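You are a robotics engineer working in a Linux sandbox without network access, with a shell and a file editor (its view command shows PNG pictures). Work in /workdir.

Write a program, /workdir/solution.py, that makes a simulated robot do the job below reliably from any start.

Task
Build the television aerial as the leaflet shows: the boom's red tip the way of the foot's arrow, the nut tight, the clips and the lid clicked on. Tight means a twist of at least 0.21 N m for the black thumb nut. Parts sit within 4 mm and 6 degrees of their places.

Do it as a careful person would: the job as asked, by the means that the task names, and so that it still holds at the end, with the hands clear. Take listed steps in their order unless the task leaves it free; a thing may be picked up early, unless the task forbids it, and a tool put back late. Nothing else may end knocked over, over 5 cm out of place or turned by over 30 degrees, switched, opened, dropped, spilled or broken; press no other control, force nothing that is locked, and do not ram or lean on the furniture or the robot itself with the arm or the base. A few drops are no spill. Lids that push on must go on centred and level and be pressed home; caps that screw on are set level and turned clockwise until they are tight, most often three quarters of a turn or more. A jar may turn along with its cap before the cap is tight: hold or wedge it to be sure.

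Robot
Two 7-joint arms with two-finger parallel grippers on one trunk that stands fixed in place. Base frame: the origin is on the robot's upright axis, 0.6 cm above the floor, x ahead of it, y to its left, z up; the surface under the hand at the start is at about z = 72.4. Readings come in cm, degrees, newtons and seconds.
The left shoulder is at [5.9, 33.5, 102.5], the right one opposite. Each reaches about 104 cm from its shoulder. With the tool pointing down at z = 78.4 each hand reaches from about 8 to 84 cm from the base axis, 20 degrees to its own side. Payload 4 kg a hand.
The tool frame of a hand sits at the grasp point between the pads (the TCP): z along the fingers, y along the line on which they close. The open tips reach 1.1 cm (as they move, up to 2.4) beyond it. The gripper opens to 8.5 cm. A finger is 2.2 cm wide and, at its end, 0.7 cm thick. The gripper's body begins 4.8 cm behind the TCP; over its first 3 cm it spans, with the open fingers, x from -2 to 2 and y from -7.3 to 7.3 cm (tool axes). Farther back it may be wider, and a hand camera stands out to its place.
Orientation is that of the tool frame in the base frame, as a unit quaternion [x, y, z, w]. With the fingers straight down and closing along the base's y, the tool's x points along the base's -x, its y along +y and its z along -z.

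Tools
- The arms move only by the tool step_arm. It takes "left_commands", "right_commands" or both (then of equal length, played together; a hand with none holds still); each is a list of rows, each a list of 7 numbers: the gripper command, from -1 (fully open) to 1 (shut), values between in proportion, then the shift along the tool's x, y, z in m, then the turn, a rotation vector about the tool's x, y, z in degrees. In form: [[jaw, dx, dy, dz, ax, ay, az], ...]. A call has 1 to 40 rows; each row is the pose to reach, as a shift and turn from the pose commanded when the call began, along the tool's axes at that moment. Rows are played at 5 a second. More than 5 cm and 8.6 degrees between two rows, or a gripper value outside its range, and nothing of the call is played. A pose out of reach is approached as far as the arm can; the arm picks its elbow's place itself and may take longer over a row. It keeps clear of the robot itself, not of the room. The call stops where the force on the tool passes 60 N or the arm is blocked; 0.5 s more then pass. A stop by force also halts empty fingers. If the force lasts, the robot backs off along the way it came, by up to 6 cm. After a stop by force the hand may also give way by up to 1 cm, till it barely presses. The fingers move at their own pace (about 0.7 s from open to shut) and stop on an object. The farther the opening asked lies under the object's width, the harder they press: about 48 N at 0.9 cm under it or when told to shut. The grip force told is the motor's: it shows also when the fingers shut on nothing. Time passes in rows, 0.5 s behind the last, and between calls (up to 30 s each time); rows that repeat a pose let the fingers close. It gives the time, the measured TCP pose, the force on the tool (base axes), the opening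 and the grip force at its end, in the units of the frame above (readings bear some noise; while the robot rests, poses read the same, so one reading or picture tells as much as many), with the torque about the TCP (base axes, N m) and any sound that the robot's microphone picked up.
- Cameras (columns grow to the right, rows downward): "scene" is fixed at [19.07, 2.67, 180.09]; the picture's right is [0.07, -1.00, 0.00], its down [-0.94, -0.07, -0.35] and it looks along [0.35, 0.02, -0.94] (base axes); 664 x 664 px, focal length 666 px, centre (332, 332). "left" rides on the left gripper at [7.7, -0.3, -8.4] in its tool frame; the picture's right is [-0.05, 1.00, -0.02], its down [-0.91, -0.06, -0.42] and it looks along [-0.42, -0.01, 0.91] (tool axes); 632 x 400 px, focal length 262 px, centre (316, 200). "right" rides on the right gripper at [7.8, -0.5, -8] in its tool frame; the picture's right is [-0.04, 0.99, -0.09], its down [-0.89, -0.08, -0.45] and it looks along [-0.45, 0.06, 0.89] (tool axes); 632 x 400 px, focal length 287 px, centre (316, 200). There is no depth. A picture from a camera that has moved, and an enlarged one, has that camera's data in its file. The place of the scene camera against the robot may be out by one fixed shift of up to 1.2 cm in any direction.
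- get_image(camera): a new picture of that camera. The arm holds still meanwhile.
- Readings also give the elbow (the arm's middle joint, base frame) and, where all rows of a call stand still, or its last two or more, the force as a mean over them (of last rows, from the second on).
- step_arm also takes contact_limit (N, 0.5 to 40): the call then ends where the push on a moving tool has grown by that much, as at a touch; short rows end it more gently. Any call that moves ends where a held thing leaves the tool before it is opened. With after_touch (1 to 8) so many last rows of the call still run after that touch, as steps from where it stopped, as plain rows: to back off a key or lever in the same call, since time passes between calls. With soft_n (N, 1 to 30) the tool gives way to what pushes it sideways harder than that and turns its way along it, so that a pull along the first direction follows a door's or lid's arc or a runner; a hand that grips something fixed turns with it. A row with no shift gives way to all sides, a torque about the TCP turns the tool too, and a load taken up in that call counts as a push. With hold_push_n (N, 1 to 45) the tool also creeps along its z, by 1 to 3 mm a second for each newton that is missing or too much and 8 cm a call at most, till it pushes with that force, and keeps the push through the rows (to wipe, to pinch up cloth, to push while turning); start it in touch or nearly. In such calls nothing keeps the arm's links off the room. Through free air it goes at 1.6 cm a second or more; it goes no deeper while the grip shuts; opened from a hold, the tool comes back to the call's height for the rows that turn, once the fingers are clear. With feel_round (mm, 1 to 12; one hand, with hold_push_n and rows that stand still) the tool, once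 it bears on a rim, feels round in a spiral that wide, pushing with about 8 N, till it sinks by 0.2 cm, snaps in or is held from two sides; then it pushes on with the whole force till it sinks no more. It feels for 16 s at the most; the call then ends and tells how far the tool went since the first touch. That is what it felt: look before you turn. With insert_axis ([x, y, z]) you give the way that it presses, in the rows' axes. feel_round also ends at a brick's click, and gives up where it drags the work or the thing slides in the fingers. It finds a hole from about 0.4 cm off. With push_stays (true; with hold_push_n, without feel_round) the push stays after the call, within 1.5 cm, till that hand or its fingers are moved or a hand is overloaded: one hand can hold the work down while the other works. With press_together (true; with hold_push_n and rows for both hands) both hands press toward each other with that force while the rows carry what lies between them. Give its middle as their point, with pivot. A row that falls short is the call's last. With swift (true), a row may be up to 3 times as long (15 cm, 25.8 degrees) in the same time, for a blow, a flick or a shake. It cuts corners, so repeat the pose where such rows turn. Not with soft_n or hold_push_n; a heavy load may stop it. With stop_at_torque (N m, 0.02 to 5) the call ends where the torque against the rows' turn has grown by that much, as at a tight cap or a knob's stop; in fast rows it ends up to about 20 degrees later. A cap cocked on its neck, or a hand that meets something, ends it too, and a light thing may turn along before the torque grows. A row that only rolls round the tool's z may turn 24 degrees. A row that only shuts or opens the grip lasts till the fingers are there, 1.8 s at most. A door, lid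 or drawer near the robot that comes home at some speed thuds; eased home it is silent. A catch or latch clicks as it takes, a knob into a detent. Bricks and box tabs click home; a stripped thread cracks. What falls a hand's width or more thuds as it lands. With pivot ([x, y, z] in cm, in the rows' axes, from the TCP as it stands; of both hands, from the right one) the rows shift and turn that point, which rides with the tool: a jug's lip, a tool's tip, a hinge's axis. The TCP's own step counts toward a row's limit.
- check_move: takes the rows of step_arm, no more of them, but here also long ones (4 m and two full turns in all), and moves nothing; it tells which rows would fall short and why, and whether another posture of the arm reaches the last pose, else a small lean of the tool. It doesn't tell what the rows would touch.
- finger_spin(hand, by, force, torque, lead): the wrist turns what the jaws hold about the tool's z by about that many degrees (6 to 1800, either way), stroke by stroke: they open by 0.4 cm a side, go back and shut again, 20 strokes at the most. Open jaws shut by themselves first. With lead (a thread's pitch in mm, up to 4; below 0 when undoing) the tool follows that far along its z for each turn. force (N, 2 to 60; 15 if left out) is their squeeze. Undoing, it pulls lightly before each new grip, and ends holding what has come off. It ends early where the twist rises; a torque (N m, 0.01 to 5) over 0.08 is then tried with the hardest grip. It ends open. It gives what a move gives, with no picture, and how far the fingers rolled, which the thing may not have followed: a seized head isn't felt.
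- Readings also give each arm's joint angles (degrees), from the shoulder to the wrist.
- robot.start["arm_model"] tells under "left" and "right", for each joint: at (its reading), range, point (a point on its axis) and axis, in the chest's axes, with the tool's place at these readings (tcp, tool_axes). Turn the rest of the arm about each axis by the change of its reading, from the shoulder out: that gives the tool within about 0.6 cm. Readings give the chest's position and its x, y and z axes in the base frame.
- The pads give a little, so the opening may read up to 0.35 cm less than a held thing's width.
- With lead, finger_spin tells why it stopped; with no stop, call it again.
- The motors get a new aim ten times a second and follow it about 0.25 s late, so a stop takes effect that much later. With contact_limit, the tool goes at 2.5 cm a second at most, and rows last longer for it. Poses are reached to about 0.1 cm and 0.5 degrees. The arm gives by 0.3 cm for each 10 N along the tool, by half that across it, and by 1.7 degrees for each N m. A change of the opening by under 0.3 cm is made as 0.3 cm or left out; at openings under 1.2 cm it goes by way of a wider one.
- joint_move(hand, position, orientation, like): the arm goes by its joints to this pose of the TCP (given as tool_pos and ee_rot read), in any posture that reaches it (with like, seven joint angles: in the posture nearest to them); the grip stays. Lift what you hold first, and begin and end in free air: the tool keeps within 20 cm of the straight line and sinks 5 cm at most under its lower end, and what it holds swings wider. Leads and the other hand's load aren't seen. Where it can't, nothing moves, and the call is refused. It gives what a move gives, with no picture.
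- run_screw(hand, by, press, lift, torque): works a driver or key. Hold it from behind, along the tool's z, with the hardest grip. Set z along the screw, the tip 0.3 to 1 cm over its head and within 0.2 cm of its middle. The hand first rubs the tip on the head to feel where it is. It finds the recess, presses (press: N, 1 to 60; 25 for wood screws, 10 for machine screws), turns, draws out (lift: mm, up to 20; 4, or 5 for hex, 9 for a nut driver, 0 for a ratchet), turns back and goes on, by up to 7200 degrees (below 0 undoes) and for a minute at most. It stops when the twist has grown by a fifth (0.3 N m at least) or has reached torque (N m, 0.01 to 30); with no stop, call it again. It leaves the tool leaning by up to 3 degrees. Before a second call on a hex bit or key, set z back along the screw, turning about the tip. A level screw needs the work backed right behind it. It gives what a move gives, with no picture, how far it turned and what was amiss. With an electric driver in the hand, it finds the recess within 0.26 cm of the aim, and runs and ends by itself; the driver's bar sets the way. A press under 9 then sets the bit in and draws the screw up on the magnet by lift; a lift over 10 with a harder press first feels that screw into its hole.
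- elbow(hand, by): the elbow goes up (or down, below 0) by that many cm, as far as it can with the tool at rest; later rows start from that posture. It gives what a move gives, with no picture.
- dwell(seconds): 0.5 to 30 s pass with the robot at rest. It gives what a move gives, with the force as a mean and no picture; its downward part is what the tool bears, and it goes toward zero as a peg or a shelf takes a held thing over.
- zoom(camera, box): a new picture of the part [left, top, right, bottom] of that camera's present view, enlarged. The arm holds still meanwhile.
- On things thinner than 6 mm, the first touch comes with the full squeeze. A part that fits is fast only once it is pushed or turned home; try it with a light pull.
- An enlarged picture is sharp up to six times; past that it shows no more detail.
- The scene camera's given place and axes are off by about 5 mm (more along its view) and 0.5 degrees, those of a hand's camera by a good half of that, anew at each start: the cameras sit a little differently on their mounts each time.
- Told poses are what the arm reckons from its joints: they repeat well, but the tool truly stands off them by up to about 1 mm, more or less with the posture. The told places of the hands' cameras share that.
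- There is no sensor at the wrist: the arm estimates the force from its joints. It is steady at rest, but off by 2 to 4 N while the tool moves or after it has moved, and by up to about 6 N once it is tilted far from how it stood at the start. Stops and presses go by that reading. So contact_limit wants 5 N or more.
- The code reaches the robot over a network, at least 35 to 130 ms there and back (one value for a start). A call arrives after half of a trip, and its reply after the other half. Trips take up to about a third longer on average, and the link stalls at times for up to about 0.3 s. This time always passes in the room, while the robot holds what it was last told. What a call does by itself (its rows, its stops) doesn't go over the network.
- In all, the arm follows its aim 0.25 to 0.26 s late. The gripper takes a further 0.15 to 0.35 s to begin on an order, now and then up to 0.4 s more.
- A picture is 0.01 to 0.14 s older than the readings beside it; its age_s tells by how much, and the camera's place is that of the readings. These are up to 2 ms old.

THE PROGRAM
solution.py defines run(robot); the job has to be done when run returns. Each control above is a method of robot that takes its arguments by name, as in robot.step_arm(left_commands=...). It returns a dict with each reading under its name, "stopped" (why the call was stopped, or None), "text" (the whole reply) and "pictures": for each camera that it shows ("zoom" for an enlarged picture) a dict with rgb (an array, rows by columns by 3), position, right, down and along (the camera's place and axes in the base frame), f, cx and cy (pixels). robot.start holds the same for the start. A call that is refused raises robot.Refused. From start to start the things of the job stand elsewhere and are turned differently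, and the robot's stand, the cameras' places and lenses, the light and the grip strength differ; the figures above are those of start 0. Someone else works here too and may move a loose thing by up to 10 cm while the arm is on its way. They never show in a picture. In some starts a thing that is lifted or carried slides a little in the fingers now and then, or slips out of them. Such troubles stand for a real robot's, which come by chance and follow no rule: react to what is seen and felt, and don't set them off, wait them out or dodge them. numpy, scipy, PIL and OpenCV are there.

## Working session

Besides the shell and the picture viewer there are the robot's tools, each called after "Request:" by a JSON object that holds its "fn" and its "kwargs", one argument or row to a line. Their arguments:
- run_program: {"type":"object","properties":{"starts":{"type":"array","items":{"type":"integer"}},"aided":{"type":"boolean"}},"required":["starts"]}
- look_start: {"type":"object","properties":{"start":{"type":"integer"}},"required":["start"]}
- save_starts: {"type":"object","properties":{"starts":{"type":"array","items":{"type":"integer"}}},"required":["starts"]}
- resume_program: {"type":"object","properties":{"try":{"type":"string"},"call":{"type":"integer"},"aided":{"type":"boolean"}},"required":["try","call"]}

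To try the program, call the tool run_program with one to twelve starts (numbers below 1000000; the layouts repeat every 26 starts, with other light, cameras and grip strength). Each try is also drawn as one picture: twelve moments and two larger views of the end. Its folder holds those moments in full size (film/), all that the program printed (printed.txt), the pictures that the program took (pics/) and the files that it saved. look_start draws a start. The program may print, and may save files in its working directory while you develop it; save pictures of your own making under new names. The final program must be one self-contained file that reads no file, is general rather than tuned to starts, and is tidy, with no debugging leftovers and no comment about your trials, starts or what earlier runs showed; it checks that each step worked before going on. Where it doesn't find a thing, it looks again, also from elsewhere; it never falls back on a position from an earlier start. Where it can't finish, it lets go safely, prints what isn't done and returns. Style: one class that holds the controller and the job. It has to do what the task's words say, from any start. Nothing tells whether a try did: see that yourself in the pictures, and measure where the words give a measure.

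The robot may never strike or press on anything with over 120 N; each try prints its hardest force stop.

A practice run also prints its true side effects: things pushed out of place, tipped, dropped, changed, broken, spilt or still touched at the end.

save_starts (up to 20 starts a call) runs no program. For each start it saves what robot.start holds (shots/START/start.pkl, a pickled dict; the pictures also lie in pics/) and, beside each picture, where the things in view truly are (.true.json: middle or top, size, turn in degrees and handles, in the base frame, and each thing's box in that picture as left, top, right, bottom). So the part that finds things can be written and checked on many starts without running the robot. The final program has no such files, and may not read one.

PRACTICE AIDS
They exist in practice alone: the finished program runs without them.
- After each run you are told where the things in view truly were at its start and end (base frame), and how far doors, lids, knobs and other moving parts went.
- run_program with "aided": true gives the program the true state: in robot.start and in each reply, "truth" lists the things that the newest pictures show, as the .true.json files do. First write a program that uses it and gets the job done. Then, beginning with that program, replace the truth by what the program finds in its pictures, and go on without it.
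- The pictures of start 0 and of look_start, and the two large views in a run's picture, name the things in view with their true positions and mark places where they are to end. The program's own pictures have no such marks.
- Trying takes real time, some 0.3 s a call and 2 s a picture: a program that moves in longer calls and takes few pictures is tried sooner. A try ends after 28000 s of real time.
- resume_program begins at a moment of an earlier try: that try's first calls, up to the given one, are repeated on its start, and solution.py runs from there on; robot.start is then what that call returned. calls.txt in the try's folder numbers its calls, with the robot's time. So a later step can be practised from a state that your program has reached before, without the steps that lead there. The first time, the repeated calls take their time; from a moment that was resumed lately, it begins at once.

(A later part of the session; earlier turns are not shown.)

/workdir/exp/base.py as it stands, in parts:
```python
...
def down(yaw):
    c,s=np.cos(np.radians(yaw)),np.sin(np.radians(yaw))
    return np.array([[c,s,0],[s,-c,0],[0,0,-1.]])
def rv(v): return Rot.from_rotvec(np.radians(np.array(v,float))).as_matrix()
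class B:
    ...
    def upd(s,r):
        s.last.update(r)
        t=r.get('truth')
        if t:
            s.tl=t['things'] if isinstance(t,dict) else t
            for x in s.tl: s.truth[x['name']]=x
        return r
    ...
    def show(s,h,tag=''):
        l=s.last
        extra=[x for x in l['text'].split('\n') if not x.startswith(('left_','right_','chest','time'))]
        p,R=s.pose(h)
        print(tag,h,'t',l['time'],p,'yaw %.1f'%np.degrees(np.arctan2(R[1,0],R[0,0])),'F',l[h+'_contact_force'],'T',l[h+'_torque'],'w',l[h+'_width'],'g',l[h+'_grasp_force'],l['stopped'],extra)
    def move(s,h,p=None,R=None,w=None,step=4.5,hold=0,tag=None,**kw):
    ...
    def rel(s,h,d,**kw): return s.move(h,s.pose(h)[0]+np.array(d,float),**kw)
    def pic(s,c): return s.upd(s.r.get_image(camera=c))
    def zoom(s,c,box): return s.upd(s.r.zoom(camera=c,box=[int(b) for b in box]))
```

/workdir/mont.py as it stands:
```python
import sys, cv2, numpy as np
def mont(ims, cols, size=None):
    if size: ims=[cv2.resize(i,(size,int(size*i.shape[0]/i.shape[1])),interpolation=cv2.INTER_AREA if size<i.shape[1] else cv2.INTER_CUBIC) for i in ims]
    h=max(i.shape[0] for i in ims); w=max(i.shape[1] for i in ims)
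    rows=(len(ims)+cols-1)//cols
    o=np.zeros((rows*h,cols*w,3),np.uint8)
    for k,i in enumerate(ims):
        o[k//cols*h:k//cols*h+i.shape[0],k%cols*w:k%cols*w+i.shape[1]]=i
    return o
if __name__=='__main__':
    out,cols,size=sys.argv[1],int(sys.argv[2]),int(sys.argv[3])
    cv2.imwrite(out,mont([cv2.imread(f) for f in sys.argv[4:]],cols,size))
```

Request:
{"fn": "run_program", "kwargs": {
  "starts": [0],
  "aided": true
}}

```text
start 0: the program ran to its end; ended at 31 s after 27 calls; force stops 0; side effects: none; picture: runs/003_start0/film.png
truly, at the start (base frame, cm): aerial foot middle [69.3, 11.4, 77.3], turned 166.0 degrees; aerial boom middle [50.9, 8.5, 74.2], turned 90.0 degrees; green balun board middle [56.1, 34.4, 74.0], turned -158.0 degrees; black thumb nut middle [59.9, -6.9, 74.1], turned 111.0 degrees; long reflector rod middle [64.1, 48.0, 74.0], turned -89.0 degrees; folded dipole loop middle [55.8, -18.6, 74.9], turned -104.0 degrees; grey dipole lid middle [56.5, 20.9, 73.9], turned -98.0 degrees; blue director rod middle [61.7, 37.9, 74.7], turned -87.0 degrees; blue director rod middle [70.5, -33.5, 73.4], turned -100.0 degrees; yellow director rod middle [71.5, -14.3, 74.0], turned -11.0 degrees; yellow director rod middle [52.0, -27.3, 74.7], turned -80.0 degrees; orange director rod middle [34.8, -10.3, 73.2], turned 138.0 degrees; orange director rod middle [59.0, -33.9, 73.2], turned -82.0 degrees; green work board middle [61.7, 8.7, 72.8], turned -90.0 degrees
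truly, at the end (base frame, cm): aerial foot middle [36.1, 11.9, 76.5], turned -90.0 degrees; aerial boom middle [50.9, 8.5, 74.2], turned 90.0 degrees; green balun board middle [56.1, 34.4, 74.0], turned -158.0 degrees; black thumb nut middle [59.9, -6.9, 74.1], turned 111.0 degrees; long reflector rod middle [64.1, 48.0, 74.0], turned -92.0 degrees; folded dipole loop middle [55.8, -18.6, 74.9], turned -104.0 degrees; grey dipole lid middle [56.5, 20.9, 73.9], turned -98.0 degrees; blue director rod middle [61.7, 37.9, 74.7], turned -87.0 degrees; blue director rod middle [70.5, -33.5, 73.4], turned -100.0 degrees; yellow director rod middle [71.5, -14.3, 74.0], turned -11.0 degrees; yellow director rod middle [52.0, -27.3, 74.7], turned -80.0 degrees; orange director rod middle [34.8, -10.3, 73.2], turned 138.0 degrees; orange director rod middle [59.0, -33.9, 73.2], turned -82.0 degrees; green work board middle [61.7, 8.7, 72.8], turned -90.0 degrees
f: [190.0, -300.0]"]
down err [ 0.05 -0.06  0.75] 0.11 left t 18.4 [36.05 11.94 78.25] yaw -89.9 F [1.1, -0.5, -11.2] T [0.03, 0.08, 0.12] w 2.44 g 48.2 stopped in row 7 (left hand): the force on the tool changed by as much as was asked; the commanded pose now lies on the row's line, as far along as the tool got ["left joints allow a turn about the tool's z of: [190.0, -300.0]", "stopped in row 7 (left hand): the force on the tool changed by as much as was asked; the commanded pose now lies on the row's line, as far along as the tool got"]
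open err [ 0.01 -0.01  0.01] 0.00 left t 19.6 [36.06 11.93 78.26] yaw -89.9 F [0.3, -0.5, 0.8] T [0.0, 0.12, 0.1] w 4.49 g 0.0 None ["left joints allow a turn about the tool's z of: [190.0, -300.0]"]
up err [-0.11  0.02  0.01] 0.11 left t 20.8 [35.95 11.95 88.27] yaw -89.9 F [0.7, -0.2, 1.5] T [-0.14, 0.02, 0.0] w 4.49 g 0.1 None ["left joints allow a turn about the tool's z of: [190.0, -300.0]"]
w8.5 err [-0.01 -0.03 -0.01] 0.14 left t 22.4 [35.94 11.92 88.26] yaw -90.0 F [0.5, -0.3, 1.6] T [-0.1, 0.09, 0.02] w 8.49 g 0.0 None ["left joints allow a turn about the tool's z of: [190.0, -300.0]"]
w6 err [0. 0. 0.] 0.00 left t 23.9 [35.94 11.92 88.26] yaw -90.0 F [0.5, -0.2, 1.5] T [-0.1, 0.08, 0.03] w 6.0 g 0.0 None ["left joints allow a turn about the tool's z of: [190.0, -300.0]"]
w4 err [0. 0. 0.] 0.00 left t 25.1 [35.94 11.92 88.26] yaw -90.0 F [0.6, -0.2, 1.5] T [-0.1, 0.09, 0.02] w 4.0 g 0.0 None ["left joints allow a turn about the tool's z of: [190.0, -300.0]"]
w3 err [0. 0. 0.] 0.00 left t 26.2 [35.94 11.92 88.26] yaw -90.0 F [0.6, -0.2, 1.5] T [-0.12, 0.1, 0.02] w 2.99 g 0.1 None ["left joints allow a turn about the tool's z of: [190.0, -300.0]"]
w2 err [0. 0. 0.] 0.00 left t 27.4 [35.94 11.92 88.26] yaw -90.0 F [0.6, -0.3, 1.5] T [-0.1, 0.08, 0.04] w 2.0 g 0.1 None ["left joints allow a turn about the tool's z of: [190.0, -300.0]"]
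w1.5 err [0. 0. 0.] 0.00 left t 28.6 [35.94 11.92 88.26] yaw -90.0 F [0.6, -0.3, 1.4] T [-0.1, 0.1, 0.02] w 1.47 g 0.0 None ["left joints allow a turn about the tool's z of: [190.0, -300.0]"]
w1 err [0. 0. 0.] 0.00 left t 29.8 [35.94 11.92 88.26] yaw -90.0 F [0.5, -0.3, 1.5] T [-0.1, 0.1, 0.02] w 0.99 g 0.1 None ["left joints allow a turn about the tool's z of: [190.0, -300.0]"]
w0 err [0. 0. 0.] 0.00 left t 31.0 [35.94 11.92 88.26] yaw -90.0 F [0.6, -0.3, 1.5] T [-0.1, 0.1, 0.03] w 0.0 g 38.6 None ["left joints allow a turn about the tool's z of: [190.0, -300.0]"]
30.486963033676147
```

```bash
cd /workdir; head -48 runs/003_start0/printed.txt | cut -c1-700; ls runs/003_start0/pics; cat runs/003_start0/calls.txt | head -8; P=runs/003_start0/pics; python3 mont.py tmp/a.png 3 0 $P/00[1-9]*.png
```

```text
/workdir/runs/003_start0 2
[0.0, 1.0, 0.0, 0.0] [51.14, 18.32, 102.41] {'position': [np.float64(43.56), np.float64(18.08), np.float64(110.85)], 'right': [np.float64(0.0546), np.float64(0.9983), np.float64(0.0176)], 'down': array([ 0.91, -0.06,  0.42]), 'along': array([ 0.42, -0.01, -0.91]), 'f': 261.9, 'cx': 316.0, 'cy': 200.0, 'age_s': 0.095}
a err [-0.06  0.    0.07] 0.43 right t 1.4 [ 39.94 -40.   105.07] yaw 149.9 F [0.0, 0.4, 0.3] T [-0.16, 0.07, 0.02] w 8.51 g 0.0 None ["right joints allow a turn about the tool's z of: [330.0, -80.0]"]
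b err [ 0.02 -0.05  0.02] 0.36 left t 3.2 [69.32 11.35 88.02] yaw 165.8 F [0.9, -0.9, 1.1] T [-0.05, 0.15, 0.16] w 4.53 g 0.0 None ["left joints allow a turn about the tool's z of: [20.0, -360.0]"]
2.0065407752990723
dict_keys(['stopped', 'text', 'taken', 'truth', 'pictures']) taken
2.4076547622680664
dict_keys(['stopped', 'text', '2.00 times; it has an f, cx and cy of its own', 'truth', 'pictures']) 2.00 times; it has an f, cx and cy of its own (400, 632, 3)
2.7674856185913086
{'stopped': None, 'text': 'left hand would fall short: row 1 (row 1: joint 7 at its end (1 is at the shoulder); short by 0.1 cm and 65.0 degrees; another posture of the arm reaches the last pose)', 'left hand would fall short': 'row 1 (row 1: joint 7 at its end (1 is at the shoulder); short by 0.1 cm and 65.0 degrees; another posture of the arm reaches the last pose)', 'truth': [{'name': 'aerial foot', 'centre': [69.3, 11.4, 77.3], 'size': [17.3, 11.2, 8.2], 'yaw': 166.0, 'tilt': 0, 'foot_top_z': [73.2, 81.4]}, {'name': 'aerial boom', 'centre': [50.9, 8.5, 74.2], 'size': [41.3, 1.7, 2.0], 'yaw': 90.0, 'tilt': 0, 'foot_top_z': [73.2, 75.1]}, {'name': 'green balun board', 'centre': [56.1, 34.4
every row is in reach
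left hand would fall short: row 1 (row 1: joint 4, 7 at its end (1 is at the shoulder); short by 15.1 cm and 0.0 degrees; no clear posture reaches the last pose from here)
c err [ 0.02  0.   -0.03] 0.34 left t 5.3 [69.32 11.4  78.97] yaw 166.2 F [0.0, -1.7, 0.3] T [0.18, 0.04, 0.08] w 4.53 g 0.0 None ["left joints allow a turn about the tool's z of: [20.0, -360.0]"]
grip err [-0.01  0.02  0.07] 0.00 left t 6.7 [69.31 11.42 79.04] yaw 166.2 F [1.2, -0.8, 1.7] T [-0.02, 0.53, -0.19] w 2.44 g 48.0 None ["left joints allow a turn about the tool's z of: [20.0, -360.0]"]
time: 6.7
left_tool_pos: [69.31, 11.42, 79.04]
left_ee_rot: [0.12, 0.993, -0.001, 0.002]
left_contact_force: [1.2, -0.8, 1.7]
left_mean force: [0.17, -1.57, 0.26]
left_torque: [-0.02, 0.53, -0.19]
left_width: 2.44
left_grasp_force: 48.0
left_joint angles: [6.2, 68.5, -39.7, 47.2, 38.2, 73.8, 158.4]
left_elbow: [44.82, 29.49, 118.3]
right_tool_pos: [39.98, -39.98, 105.04]
right_ee_rot: [0.259, 0.966, 0.001, 0.001]
right_contact_force: [0.5, -0.1, 0.0]
right_mean force: [0.63, -0.3, -0.08]
right_torque: [-0.06, 0.06, -0.03]
right_width: 8.51
right_grasp_force: 0.1
right_joint angles: [-53.0, 10.0, -48.0, 98.4, 7.5, 74.9, 153.5]
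right_elbow: [9.5, -38.9, 144.02]
left joints allow a turn about the tool's z of: [20.0, -360.0]
chest position: [-0.0, 0.01, 102.48]
chest axes: [[1.0, 0.0, 0.0], [0.0, 1.0, 0.0], [0.0, 0.0, 1.0]] dict_keys([])
lift err [ 0.02  0.05 -0.04] 0.23 left t 9.5 [69.33 11.47 83.  ] yaw 166.2 F [0.2, -0.4, -11.2] T [0.08, 0.03, -0.03] w 2.44 g 47.3 None ["left joints allow a turn about the tool's z of: [20.0, -360.0]"]
carry err [ 0.02 -0.05 -0.17] 0.27 left t 14.3 [36.02 11.95 82.83] yaw -89.9 F [0.7, -0.8, -11.3] T [0.02, 0.04, 0.13] w 2.44 g 47.8 None ["left joints allow a turn about the tool's z of: [190.0, -300.0]"]
down err [-0.04  0.   -0.02] 0.11 left t 16.4 [35.96 12.   78.98] yaw -89.9 F [0.7, -0.6, -10.4] T [-0.1, 0.16, 0.24] w 2.44 g 48.1 None ["left joints allow a turn about the tool's z of: [190.0, -300.0]"]
down err [ 0.05 -0.06  0.75] 0.11 left t 18.4 [36.05 11.94 78.25] yaw -89.9 F [1.1, -0.5, -11.2] T [0.03, 0.08, 0.12] w 2.44 g 48.2 stopped in row 7 (left hand): the force on the tool changed by as much as was asked; the commanded pose now lies on the row's line, as far along as the tool got ["left joints allow a turn about the tool's z of: [190.0, -300.0]", "stopped in row 7 (left hand): the force on the tool changed by as much as was asked; the commanded pose now lies on the row's line, as far along as the tool got"]
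open err [ 0.01 -0.01  0.01] 0.00 left t 19.6 [36.06 11.93 78.26] yaw -89.9 F [0.3, -0.5, 0.8] T [0.0, 0.12, 0.1] w 4.49 g 0.0 None ["left joints allow a turn about the tool's z of: [190.0, -300.0]"]
up err [-0.11  0.02  0.01] 0.11 left t 20.8 [35.95 11.95 88.27] yaw -89.9 F [0.7, -0.2, 1.5] T [-0.14, 0.02, 0.0] w 4.49 g 0.1 None ["left joints allow a turn about the tool's z of: [190.0, -300.0]"]
w8.5 err [-0.01 -0.03 -0.01] 0.14 left t 22.4 [35.94 11.92 88.26] yaw -90.0 F [0.5, -0.3, 1.6] T [-0.1, 0.09, 0.02] w 8.49 g 0.0 None ["left joints allow a turn about the tool's z of: [190.0, -300.0]"]
w6 err [0. 0. 0.] 0.00 left t 23.9 [35.94 11.92 88.26] yaw -90.0 F [0.5, -0.2, 1.5] T [-0.1, 0.08, 0.03] w 6.0 g 0.0 None ["left joints allow a turn about the tool's z of: [190.0, -300.0]"]
w4 err [0. 0. 0.] 0.00 left t 25.1 [35.94 11.92 88.26] yaw -90.0 F [0.6, -0.2, 1.5] T [-0.1, 0.09, 0.02] w 4.0 g 0.0 None ["left joints allow a turn about the tool's z of: [190.0, -300.0]"]
w3 err [0. 0. 0.] 0.00 left t 26.2 [35.94 11.92 88.26] yaw -90.0 F [0.6, -0.2, 1.5] T [-0.12, 0.1, 0.02] w 2.99 g 0.1 None ["left joints allow a turn about the tool's z of: [190.0, -300.0]"]
w2 err [0. 0. 0.] 0.00 left t 27.4 [35.94 11.92 88.26] yaw -90.0 F [0.6, -0.3, 1.5] T [-0.1, 0.08, 0.04] w 2.0 g 0.1 None ["left joints allow a turn about the tool's z of: [190.0, -300.0]"]
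w1.5 err [0. 0. 0.] 0.00 left t 28.6 [35.94 11.92 88.26] yaw -90.0 F [0.6, -0.3, 1.4] T [-0.1, 0.1, 0.02] w 1.47 g 0.0 None ["left joints allow a turn about the tool's z of: [190.0, -300.0]"]
000_left.json
000_left.png
000_right.json
000_right.png
000_scene.json
000_scene.png
003_left.json
003_left.png
004_zoom.json
004_zoom.png
011_left.json
011_left.png
015_left.json
015_left.png
021_left.json
021_left.png
022_scene.json
022_scene.png
1 1.4 s step_arm
2 3.2 s step_arm
3 3.3 s get_image
4 3.4 s zoom
5 3.5 s check_move
6 3.6 s check_move
7 3.7 s check_move
8 5.3 s step_arm
```

View /workdir/tmp/a.png

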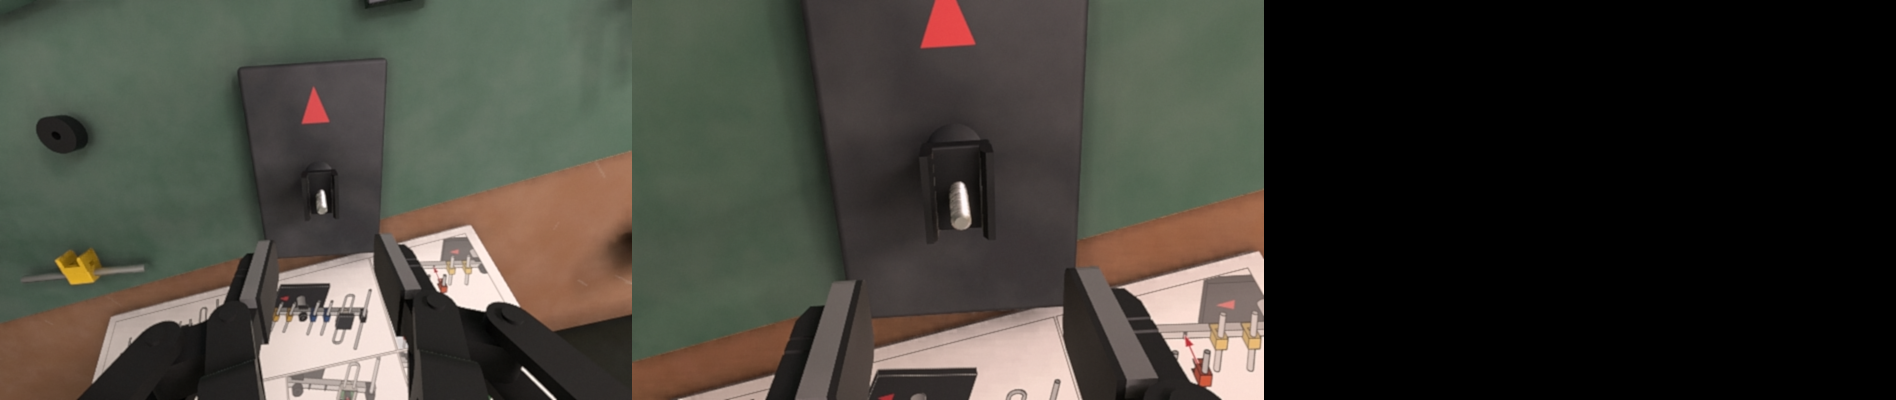

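```bash
cd /workdir; sed -i "s/if not x.startswith(('left_','right_','chest','time'))/if not x.startswith(('left_','right_','chest','time','left joints','right joints','stopped'))/" exp/base.py
sed -i "s/l\[h+'_grasp_force'\],l\['stopped'\],extra/l[h+'_grasp_force'],(l['stopped'] or '')[:90],extra/" exp/base.py
cat >> exp/base.py <<'E'
    def zat(s,h,P,size,cam=None):
        c=cam or s.pic(h)['pictures'][h]
        d=np.array(P)-c['position']; z=d@c['along']
        u=c['cx']+c['f']*(d@c['right'])/z; v=c['cy']+c['f']*(d@c['down'])/z
        H,W=c['rgb'].shape[:2]
        hh=min(H/2,max(H/12,c['f']*size/z/2)); hw=hh*W/H
        u=np.clip(u,hw,W-hw); v=np.clip(v,hh,H-hh)
        return s.zoom(h,[u-hw,v-hh,u+hw,v+hh])
    def T(s,n,near=None):
        c=[t for t in s.tl if n in t['name']]
        if near is not None: c.sort(key=lambda t:np.linalg.norm(np.array(t['centre'][:2])-near[:2]))
        t=c[0] if c else [v for k,v in s.truth.items() if n in k][0]
        print('   true',{k:v for k,v in t.items() if k not in('box','size')}, '' if c else 'OLD')
        return np.array(t['centre']),t['yaw']
E
cat exp/base.py - > solution.py <<'E'
def run(robot):
    b=B(robot)
    f,y=b.T('aerial foot')
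    b.move('right',[40,-40,100],down(120))
    b.move('left',[f[0],f[1],88],down(y),w=4.5)
    b.move('left',[f[0],f[1],f[2]+1.7],down(y),step=2)
    b.move('left',w=0,tag='grip')
    b.rel('left',[0,0,4],step=1,hold=3,tag='lift')
    b.move('left',[55,10,83],down(y))
    b.move('left',[38,0,83],down(y-40),step=2.5,tag='carry')
    b.move('left',[38,0,83],down(90),step=2.5,tag='carry')
    print(b.last['left_joint angles'],b.last['left_elbow'])
    b.move('left',[38,0,79.5],down(90),step=1)
    b.move('left',[38,0,77.5],step=.2,tag='down',contact_limit=8)
    b.move('left',w=4.5)
    b.rel('left',[0,0,8])
    b.move('left',[38,0,88],down(180))
    b.zat('left',[38,0,79],6); f,fy=b.T('aerial foot')
    b.move('left',[32,0,83],rv([0,-35,0])@down(180))
    b.zat('left',[38,0,78],8)
    b.move('left',[38,0,90],down(180))
    c,y=b.T('aerial boom'); u=np.array([np.cos(np.radians(y)),np.sin(np.radians(y)),0])
    b.move('left',c+[0,0,20],down(180),w=8.5); b.pic('left')
    for k in (-14,0,14): b.zat('left',c+k*u,11)
    b.move('left',c+3.5*u+[0,0,8],down(y+180),w=3.5)
    b.zat('left',c,5)
    b.move('left',c+3.5*u+[0,0,1.7],down(y+180),step=2,tag='at boom')
    b.rel('left',[0,0,-1.5],step=.1,contact_limit=6,tag='touch')
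    b.rel('left',[0,0,.35],tag='')
    b.move('left',w=0,tag='grip')
    b.rel('left',[0,0,12],step=2,hold=3,tag='lift')
    b.zat('left',c+[0,0,12],6)
    b.move('left',f+[0,3.5,8],down(fy+180),step=2.5,tag='over')
    b.pic('left'); b.T('aerial boom')
E
```

```text
(no output)
```

Request:
{"fn": "run_program", "kwargs": {
  "starts": [11],
  "aided": true
}}

```text
start 11: the program ran to its end; ended at 49 s after 39 calls; force stops 0; side effects: ae boom is still touched; picture: runs/004_start11/film.png
truly, at the start (base frame, cm): aerial foot middle [73.1, 18.0, 77.9], turned 163.0 degrees; aerial boom middle [56.1, 5.2, 74.6], turned 86.0 degrees; green balun board middle [63.4, 31.5, 74.4], turned 31.0 degrees; black thumb nut middle [68.9, -32.8, 74.5], turned 132.0 degrees; long reflector rod middle [77.8, 40.3, 75.2], turned -82.0 degrees; folded dipole loop middle [70.6, 34.2, 75.3], turned -85.0 degrees; grey dipole lid middle [61.9, 1.6, 74.3], turned -42.0 degrees; blue director rod middle [56.7, -25.5, 75.2], turned -105.0 degrees; blue director rod middle [71.9, -32.5, 75.2], turned -93.0 degrees; yellow director rod middle [77.8, -18.6, 74.4], turned -99.0 degrees; yellow director rod middle [56.5, -34.0, 74.4], turned 115.0 degrees; orange director rod middle [59.4, -21.6, 75.2], turned -107.0 degrees; orange director rod middle [74.9, -24.7, 75.2], turned -113.0 degrees; green work board middle [67.3, 4.8, 73.2], turned -94.0 degrees
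truly, at the end (base frame, cm): aerial foot middle [38.0, -0.1, 77.1], turned 90.0 degrees; aerial boom middle [37.9, -0.1, 84.2], turned 90.0 degrees; green balun board middle [63.4, 31.5, 74.4], turned 31.0 degrees; black thumb nut middle [68.9, -32.8, 74.5], turned 132.0 degrees; long reflector rod middle [77.8, 40.3, 75.2], turned -82.0 degrees; folded dipole loop middle [70.6, 34.2, 75.3], turned -85.0 degrees; grey dipole lid middle [62.3, 2.3, 74.3], turned -37.0 degrees; blue director rod middle [56.7, -25.5, 75.2], turned -105.0 degrees; blue director rod middle [71.9, -32.5, 75.2], turned -93.0 degrees; yellow director rod middle [77.8, -18.6, 74.4], turned -100.0 degrees; yellow director rod middle [56.5, -34.0, 74.4], turned 117.0 degrees; orange director rod middle [59.4, -21.6, 75.2], turned -107.0 degrees; orange director rod middle [74.9, -24.7, 75.2], turned -113.0 degrees; green work board middle [67.3, 4.8, 73.2], turned -94.0 degrees
   true {'name': 'aerial foot', 'centre': [73.1, 18.0, 77.9], 'yaw': 163.0, 'tilt': 0, 'foot_top_z': [73.6, 82.2]} 
grip err [ 0.02 -0.05 -0.03] 0.11 left t 6.7 [73.05 18.07 79.59] yaw 163.1 F [0.2, 0.4, -0.6] T [0.02, -0.05, 0.16] w 2.53 g 43.2  []
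lift err [-0.87  0.08 -4.01] 1.95 left t 9.1 [72.18 18.15 79.58] yaw 163.0 F [-1.5, 1.7, -6.9] T [-0.46, -0.33, -0.07] w 2.53 g 43.7 stopped in row 7 (left hand): the arm was blocked; the commanded pose is now the measured  ['stops so far: 1']
carry err [ 0.01  0.03 -0.08] 0.51 left t 14.4 [38.01  0.03 82.92] yaw 123.2 F [-0.6, 0.6, -15.6] T [-0.1, -0.08, 0.05] w 2.53 g 44.1  ['stops so far: 1']
carry err [ 0.15 -0.07  0.03] 0.11 left t 16.0 [38.15 -0.07 83.03] yaw 90.0 F [-1.3, -0.4, -17.5] T [0.15, -0.09, 0.19] w 2.53 g 43.8  ['stops so far: 1']
[7.9, 57.5, -69.2, 99.5, 58.6, 67.3, 175.2] [41.0, 29.1, 125.61]
down err [-0.06  0.04  1.3 ] 0.36 left t 19.4 [37.94  0.04 78.8 ] yaw 90.0 F [-1.5, 0.1, -14.1] T [0.26, -0.09, 0.15] w 2.53 g 43.6 stopped in row 8 (left hand): the force on the tool changed by as much as was asked; the c ['stops so far: 1']
   true {'name': 'aerial foot', 'centre': [38.0, -0.1, 77.1], 'yaw': 90.0, 'tilt': 0, 'foot_top_z': [72.8, 81.4]} 
   true {'name': 'aerial boom', 'centre': [52.2, 5.4, 74.6], 'yaw': 143.0, 'tilt': 0, 'foot_top_z': [73.5, 75.7]} 
at boom err [-0.05 -0.01 -0.01] 0.25 left t 38.1 [49.35  7.5  76.29] yaw -37.1 F [-0.9, 0.2, -0.7] T [-0.02, -0.11, 0.07] w 3.52 g 0.1  ['stops so far: 1']
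touch err [0.08 0.01 0.39] 0.16 left t 41.7 [49.43  7.51 75.18] yaw -37.1 F [-1.5, -0.4, 0.1] T [0.04, -0.31, 0.05] w 3.52 g 0.2 stopped in row 15 (left hand): the force on the tool changed by as much as was asked; the  ['stops so far: 1']
 err [ 0.02  0.   -0.06] 0.11 left t 42.5 [49.45  7.51 75.47] yaw -37.1 F [-1.4, -1.0, -0.8] T [0.17, -0.21, 0.05] w 3.52 g 0.0  ['stops so far: 1']
grip err [-0.01  0.   -0.02] 0.48 left t 43.8 [49.44  7.51 75.45] yaw -36.6 F [-0.7, 0.2, -1.0] T [-0.04, -0.03, 0.06] w 1.57 g 43.4  ['stops so far: 1']
lift err [-0.03  0.06  0.07] 0.32 left t 46.4 [49.41  7.57 87.52] yaw -36.6 F [-0.5, 0.0, -4.3] T [0.07, -0.11, 0.14] w 1.57 g 43.6  ['stops so far: 1']
over err [-0.02  0.04 -0.07] 0.20 left t 48.5 [37.98  3.44 85.03] yaw -89.8 F [-0.2, 0.8, -3.3] T [0.04, -0.03, 0.17] w 1.57 g 44.0  ['stops so far: 1']
   true {'name': 'aerial boom', 'centre': [37.9, -0.1, 84.2], 'yaw': 90.0, 'tilt': 1, 'foot_top_z': [83.0, 85.4]}
```

```bash
cd /workdir; P=runs/004_start11/pics; ls $P/*.png | tr '\n' ' '; python3 mont.py tmp/a.png 3 0 $P/*zoom.png $(ls $P/*left.png | tail -2)
```

```text
runs/004_start11/pics/000_left.png runs/004_start11/pics/000_right.png runs/004_start11/pics/000_scene.png runs/004_start11/pics/018_left.png runs/004_start11/pics/019_zoom.png runs/004_start11/pics/021_left.png runs/004_start11/pics/022_zoom.png runs/004_start11/pics/026_left.png runs/004_start11/pics/027_left.png runs/004_start11/pics/028_zoom.png runs/004_start11/pics/029_left.png runs/004_start11/pics/030_zoom.png runs/004_start11/pics/031_left.png runs/004_start11/pics/032_zoom.png runs/004_start11/pics/035_left.png runs/004_start11/pics/036_zoom.png runs/004_start11/pics/043_left.png runs/004_start11/pics/044_zoom.png runs/004_start11/pics/047_left.png 
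```

View /workdir/tmp/a.png

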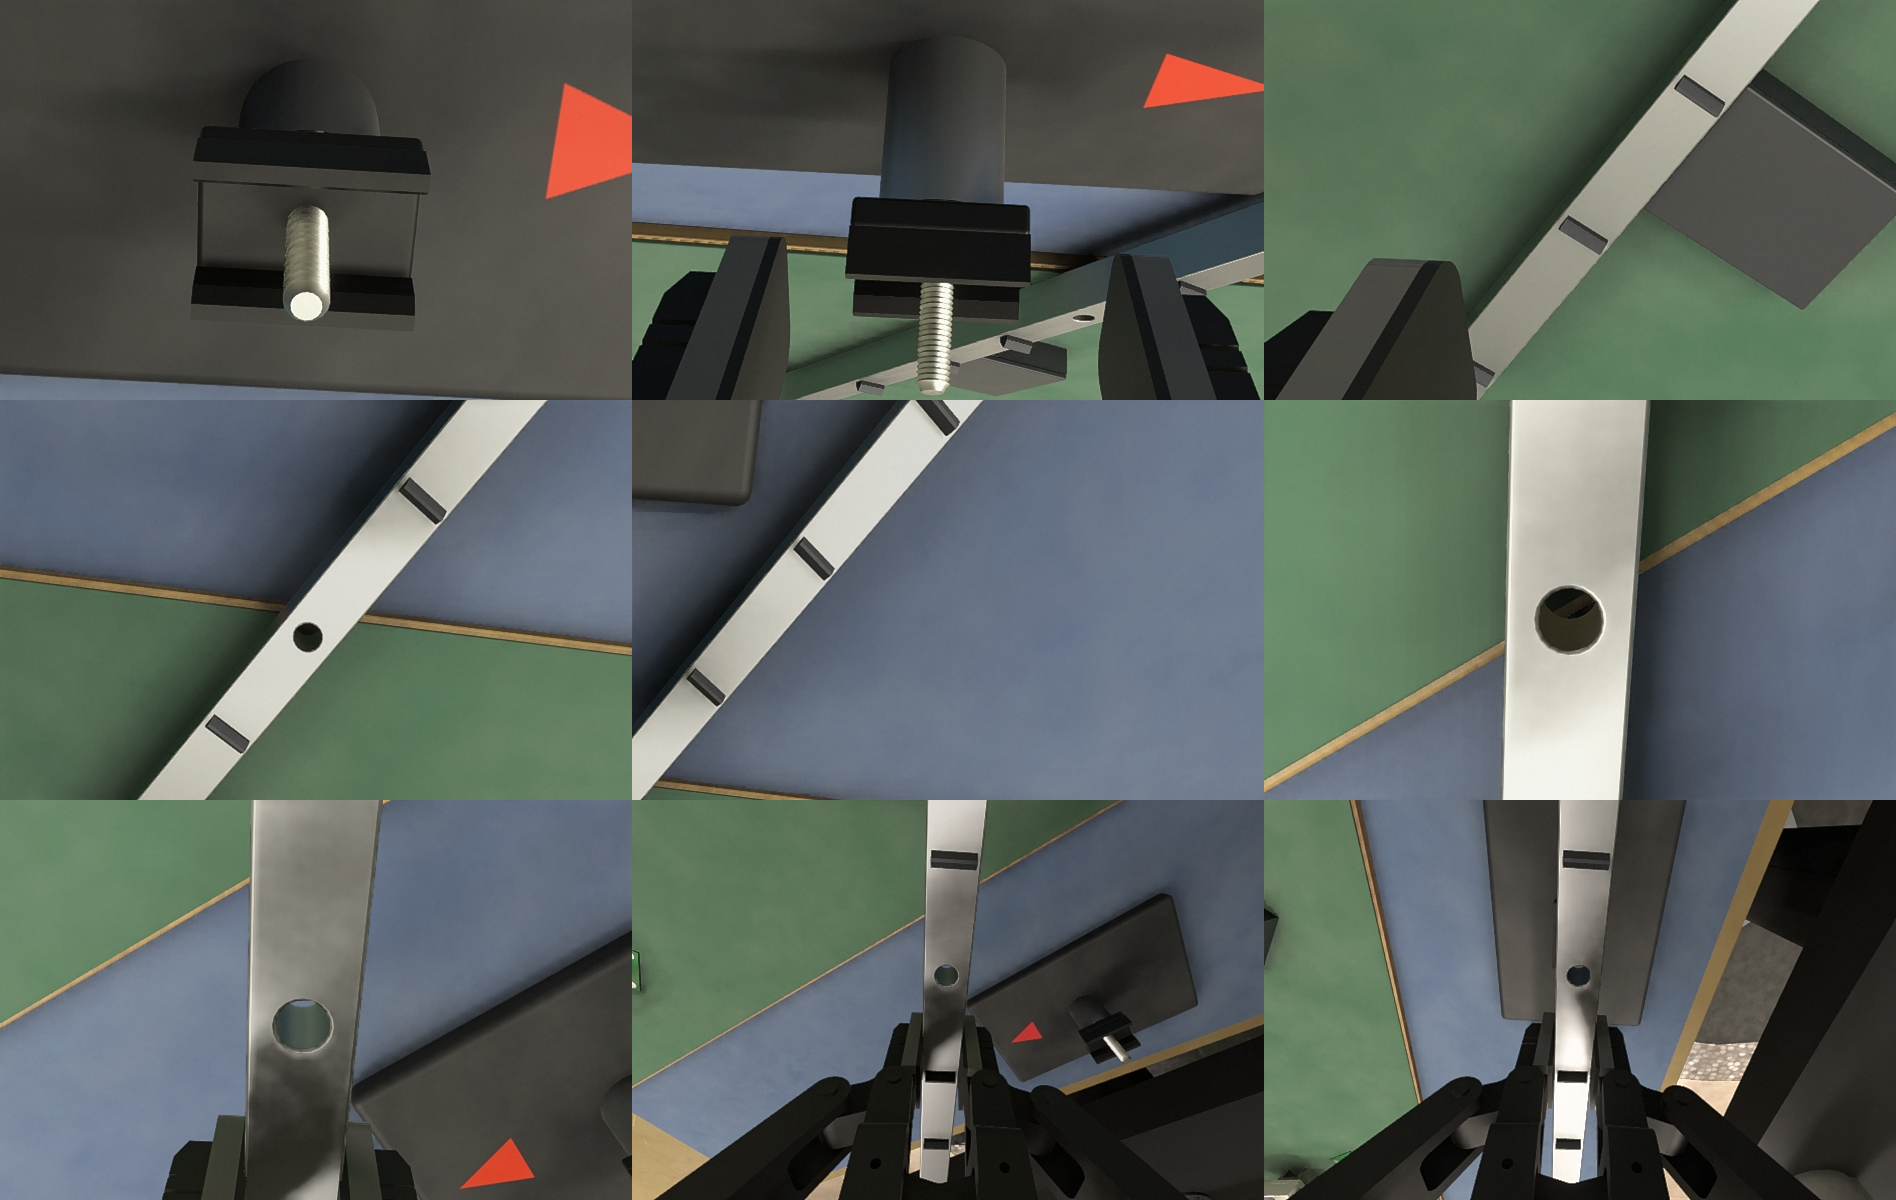

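```bash
cd /workdir; tail -2 runs/004_start11/calls.txt; cat exp/base.py - > solution.py <<'E'
def run(robot):
    b=B(robot)
    b.move('left',[38.0,3.44,83.6],tag='')
    b.move('left',[38.0,3.44,78],step=.2,contact_limit=8,tag='seat')
    b.pic('left'); c,y=b.T('aerial boom')
    b.move('left',w=3.5,tag='open')
    b.rel('left',[0,0,7])
    b.zat('left',[38,0,80],5); b.T('aerial boom')
    b.move('left',[42,22,92],down(270))
    b.move('right',[60,-33,90],down(150),w=4.5); b.pic('right')
    n,y=b.T('thumb nut')
    b.move('right',n+[0,0,6],down(120)); b.zat('right',n,5)
    b.move('right',n+[0,0,2.3],down(120),step=2)
    b.move('right',w=0,tag='grip nut')
    b.rel('right',[0,0,12],step=3,hold=3,tag='lift')
    b.move('right',[42,0,92],down(90))
    b.zat('right',[42,0,90],5)
    b.move('left',[42,14,86],rv([-55,0,0])@down(450),w=8.5,tag='look') if 0 else None
    b.move('right',[38,-0.1,86],down(90),tag='over'); b.pic('right'); n,y=b.T('thumb nut')
    b.rel('right',[0,0,-2.5],step=.15,contact_limit=6,tag='touch'); b.pic('right'); n,y=b.T('thumb nut')
    for k in range(3):
        r=b.upd(robot.finger_spin(hand='right',by=1800,lead=1.0,torque=0.3)); b.show('right','spin'); b.pic('right'); n,y=b.T('thumb nut'); b.T('aerial foot')
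        if 'twist' in r['text']: break
    print(r['text'])
    b.move('right',w=4.5)
    b.rel('right',[0,0,6]); b.zat('right',n,5)
    b.move('right',[55,-25,88],down(90),w=3); b.pic('right')
    c,y=b.T('blue dir',np.array([56.7,-25.5]))
    b.move('right',c+[0,0,7],down(y+180)); b.zat('right',c,5)
    b.move('right',c+[0,0,2.4],down(y+180),step=2)
    b.move('right',w=0,tag='grip')
    b.rel('right',[0,0,12],step=3,hold=3,tag='lift'); b.zat('right',c+[0,0,12],5)
    b.move('right',[38,-3.6,88],down(90),tag='over'); b.pic('right'); b.pic('scene')
E
```

```text
38 48.5 s step_arm
39 48.5 s get_image
```

Request:
{"fn": "resume_program", "kwargs": {
  "try": "004_start11",
  "call": 39,
  "aided": true
}}

```text
start 11: the program ran to its end; ended at 87 s after 46 calls; force stops 0; side effects: ae long is still touched; picture: runs/005_start11/film.png
truly, at the start (base frame, cm): aerial foot middle [73.1, 18.0, 77.9], turned 163.0 degrees; aerial boom middle [56.1, 5.2, 74.6], turned 86.0 degrees; green balun board middle [63.4, 31.5, 74.4], turned 31.0 degrees; black thumb nut middle [68.9, -32.8, 74.5], turned 132.0 degrees; long reflector rod middle [77.8, 40.3, 75.2], turned -82.0 degrees; folded dipole loop middle [70.6, 34.2, 75.3], turned -85.0 degrees; grey dipole lid middle [61.9, 1.6, 74.3], turned -42.0 degrees; blue director rod middle [56.7, -25.5, 75.2], turned -105.0 degrees; blue director rod middle [71.9, -32.5, 75.2], turned -93.0 degrees; yellow director rod middle [77.8, -18.6, 74.4], turned -99.0 degrees; yellow director rod middle [56.5, -34.0, 74.4], turned 115.0 degrees; orange director rod middle [59.4, -21.6, 75.2], turned -107.0 degrees; orange director rod middle [74.9, -24.7, 75.2], turned -113.0 degrees; green work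 board middle [67.3, 4.8, 73.2], turned -94.0 degrees
truly, at the end (base frame, cm): aerial foot middle [38.0, -0.1, 77.1], turned 90.0 degrees; aerial boom middle [46.6, 0.0, 73.9], turned 88.0 degrees; green balun board middle [63.4, 31.5, 74.4], turned 31.0 degrees; black thumb nut middle [69.1, -32.6, 74.5], turned 138.0 degrees; long reflector rod middle [77.8, 40.3, 75.2], turned -82.0 degrees; folded dipole loop middle [70.6, 34.2, 75.3], turned -85.0 degrees; grey dipole lid middle [62.3, 2.3, 74.3], turned -37.0 degrees; blue director rod middle [38.0, -3.6, 84.2], turned -90.0 degrees; blue director rod middle [72.0, -32.6, 75.2], turned -99.0 degrees; yellow director rod middle [77.8, -18.6, 74.4], turned -100.0 degrees; yellow director rod middle [56.5, -34.0, 74.4], turned 117.0 degrees; orange director rod middle [59.4, -21.6, 75.2], turned -107.0 degrees; orange director rod middle [74.9, -24.7, 75.2], turned -113.0 degrees; green work board middle [67.3, 4.8, 73.2], turned -94.0 degrees; red valve middle [67.4, 53.1, 76.9], turned -114.0 degrees
 'foot_top_z': [72.8, 81.4]} 
spin right t 72.7 [38.08  0.01 85.38] yaw 90.3 F [-0.3, -0.5, 2.8] T [-0.2, -0.12, 0.05] w 2.11 g 34.1 the jaws are shut, and hold nothing ['stops so far: 2', 'fingers rolled: 0.0', 'strokes: 0']
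   true {'name': 'black thumb nut', 'centre': [69.1, -32.6, 74.5], 'yaw': 138.0, 'tilt': 0, 'foot_top_z': [73.6, 75.5]} OLD
   true {'name': 'aerial foot', 'centre': [38.0, -0.1, 77.1], 'yaw': 90.0, 'tilt': 0, 'foot_top_z': [72.8, 81.4]} 
spin right t 74.8 [38.08  0.01 85.38] yaw 90.3 F [-0.4, -0.4, 2.9] T [-0.21, -0.14, 0.05] w 2.11 g 34.2 the jaws are shut, and hold nothing ['stops so far: 2', 'fingers rolled: 0.0', 'strokes: 0']
   true {'name': 'black thumb nut', 'centre': [69.1, -32.6, 74.5], 'yaw': 138.0, 'tilt': 0, 'foot_top_z': [73.6, 75.5]} OLD
   true {'name': 'aerial foot', 'centre': [38.0, -0.1, 77.1], 'yaw': 90.0, 'tilt': 0, 'foot_top_z': [72.8, 81.4]} 
time: 74.8
left_tool_pos: [42.16, 21.92, 92.01]
left_ee_rot: [-0.707, 0.708, 0.003, -0.001]
left_contact_force: [-0.4, 1.8, -0.4]
left_mean force: [-0.35, 1.83, -0.48]
left_torque: [-0.36, -0.08, 0.11]
left_width: 3.49
left_grasp_force: 0.0
left_joint angles: [-8.6, 22.1, -33.7, 108.9, 14.9, 53.7, 57.9]
left_elbow: [21.2, 35.9, 141.6]
right_tool_pos: [38.08, 0.01, 85.38]
right_ee_rot: [0.705, 0.709, -0.001, -0.001]
right_contact_force: [-0.4, -0.4, 2.9]
right_mean force: [-0.36, -0.36, 2.82]
right_torque: [-0.21, -0.14, 0.05]
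right_width: 2.11
right_grasp_force: 34.2
right_joint angles: [30.4, 35.6, -23.2, 99.0, 17.6, 49.1, 29.0]
right_elbow: [27.31, -21.2, 136.8]
chest position: [0.0, -0.01, 102.47]
chest axes: [[1.0, 0.0, 0.0], [0.0, 1.0, 0.0], [0.0, 0.0, 1.0]]
stops so far: 2
fingers rolled: 0.0
strokes: 0
stopped: the jaws are shut, and hold nothing
   true {'name': 'blue director rod', 'centre': [56.7, -25.5, 75.2], 'yaw': -105.0, 'tilt': 0, 'foot_top_z': [73.6, 76.8]} 
None err [0.02 0.   1.2 ] 0.42 right t 81.6 [ 56.72 -25.5   78.8 ] yaw 75.2 F [-7.1, -2.9, 23.7] T [0.16, 0.3, 0.19] w 3.14 g 4.5  ['stops so far: 2']
grip err [-0.01  0.    0.07] 0.47 right t 82.7 [ 56.71 -25.5   78.87] yaw 75.3 F [-5.6, -2.5, 22.8] T [0.12, 0.26, 0.15] w 2.5 g 43.7  ['stops so far: 2']
lift err [-0.04  0.04 -1.22] 0.16 right t 84.9 [ 56.67 -25.46  89.65] yaw 75.3 F [0.2, 0.0, 0.9] T [0.04, 0.04, -0.02] w 2.5 g 43.9  ['stops so far: 2']
over err [ 0.02 -0.03 -0.08] 0.40 right t 87.0 [38.02 -3.63 87.92] yaw 89.8 F [1.0, -0.2, 3.1] T [0.02, 0.14, 0.08] w 2.5 g 44.0  ['stops so far: 2']
```

```bash
cd /workdir; head -16 runs/005_start11/printed.txt | cut -c1-330; P=runs/005_start11/pics; python3 mont.py tmp/a.png 3 0 $P/*zoom.png $(ls $P/*left.png | head -3)
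```

```text
 err [-0.02  0.03  0.04] 0.34 left t 49.3 [37.98  3.47 83.64] yaw -89.8 F [-1.0, -0.5, -4.3] T [0.2, -0.15, 0.05] w 1.57 g 43.8  ['stops so far: 1']
seat err [0.03 0.02 5.29] 0.23 left t 50.8 [38.03  3.46 83.29] yaw -90.0 F [0.8, -0.4, -1.2] T [0.23, 0.06, 0.14] w 1.57 g 43.5 stopped in row 5 (left hand): the force on the tool changed by as much as was asked; the c ['stops so far: 1']
   true {'name': 'aerial boom', 'centre': [38.0, -0.1, 82.4], 'yaw': 90.0, 'tilt': 1, 'foot_top_z': [81.2, 83.7]} 
open err [-0.01  0.01  0.  ] 0.00 left t 52.0 [38.02  3.47 83.29] yaw -90.0 F [0.4, -0.4, 0.6] T [0.15, 0.03, 0.16] w 3.49 g 0.0  ['stops so far: 1']
   true {'name': 'aerial boom', 'centre': [38.0, -0.1, 82.4], 'yaw': 90.0, 'tilt': 1, 'foot_top_z': [81.1, 83.8]} 
None err [-8.12 -2.63  4.51] 12.20 right t 56.2 [ 51.88 -35.63  94.51] yaw 137.8 F [0.1, -1.3, 1.4] T [0.14, -0.02, 0.03] w 4.51 g 0.0 stopped in row 5 (right hand): the arm was blocked (upper arm on something outside); the c ['the right upper arm leant on something, up to 24 N', 'stops so far: 2']
   true {'name': 'black thumb nut', 'centre': [68.9, -32.8, 74.5], 'yaw': 132.0, 'tilt': 0, 'foot_top_z': [73.6, 75.5]} 
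None err [ 0.02 -0.32  0.01] 0.43 right t 57.8 [ 68.92 -33.12  80.51] yaw 119.6 F [-1.5, 0.2, 0.9] T [-0.15, -0.26, 0.0] w 4.51 g 0.1  ['the right upper arm leant on something, up to 16 N', 'stops so far: 2']
None err [0.82 0.34 1.49] 1.99 right t 58.9 [ 69.72 -32.46  78.29] yaw 120.2 F [6.0, 0.9, 17.1] T [0.16, -0.66, 0.19] w 4.83 g 8.2  ['stops so far: 2']
grip nut err [-0.99 -0.69 -0.59] 2.35 right t 60.4 [ 68.73 -33.15  77.7 ] yaw 119.9 F [-1.2, -0.9, 4.7] T [-0.07, 0.12, 0.02] w 2.11 g 34.3 stopped in row 1 (right hand): the held thing left the tool; the commanded pose is now the ['stops so far: 2']
lift err [-0.03  0.02 -0.06] 0.19 right t 62.5 [ 68.7  -33.13  89.64] yaw 120.0 F [-1.0, 0.4, 1.1] T [-0.14, -0.19, -0.06] w 2.11 g 33.8  ['stops so far: 2']
over err [0.02 0.02 0.  ] 0.32 right t 66.2 [38.02 -0.08 86.  ] yaw 90.3 F [-1.1, -1.4, 2.5] T [0.28, -0.2, 0.13] w 2.11 g 33.8  ['stops so far: 2']
   true {'name': 'black thumb nut', 'centre': [69.1, -32.6, 74.5], 'yaw': 138.0, 'tilt': 0, 'foot_top_z': [73.6, 75.5]} OLD
touch err [-0.05  0.06  1.87] 0.11 right t 68.5 [37.97 -0.02 85.37] yaw 90.3 F [-0.6, 2.0, 3.0] T [-0.3, -0.04, 0.12] w 2.11 g 34.3 stopped in row 8 (right hand): the force on the tool changed by as much as was asked; the  ['stops so far: 2']
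   true {'name': 'black thumb nut', 'centre': [69.1, -32.6, 74.5], 'yaw': 138.0, 'tilt': 0, 'foot_top_z': [73.6, 75.5]} OLD
spin right t 70.6 [38.08  0.01 85.38] yaw 90.3 F [-0.4, -0.3, 2.9] T [-0.24, -0.13, 0.04] w 2.11 g 34.1 the jaws are shut, and hold nothing ['stops so far: 2', 'fingers rolled: 0.0', 'strokes: 0']
```

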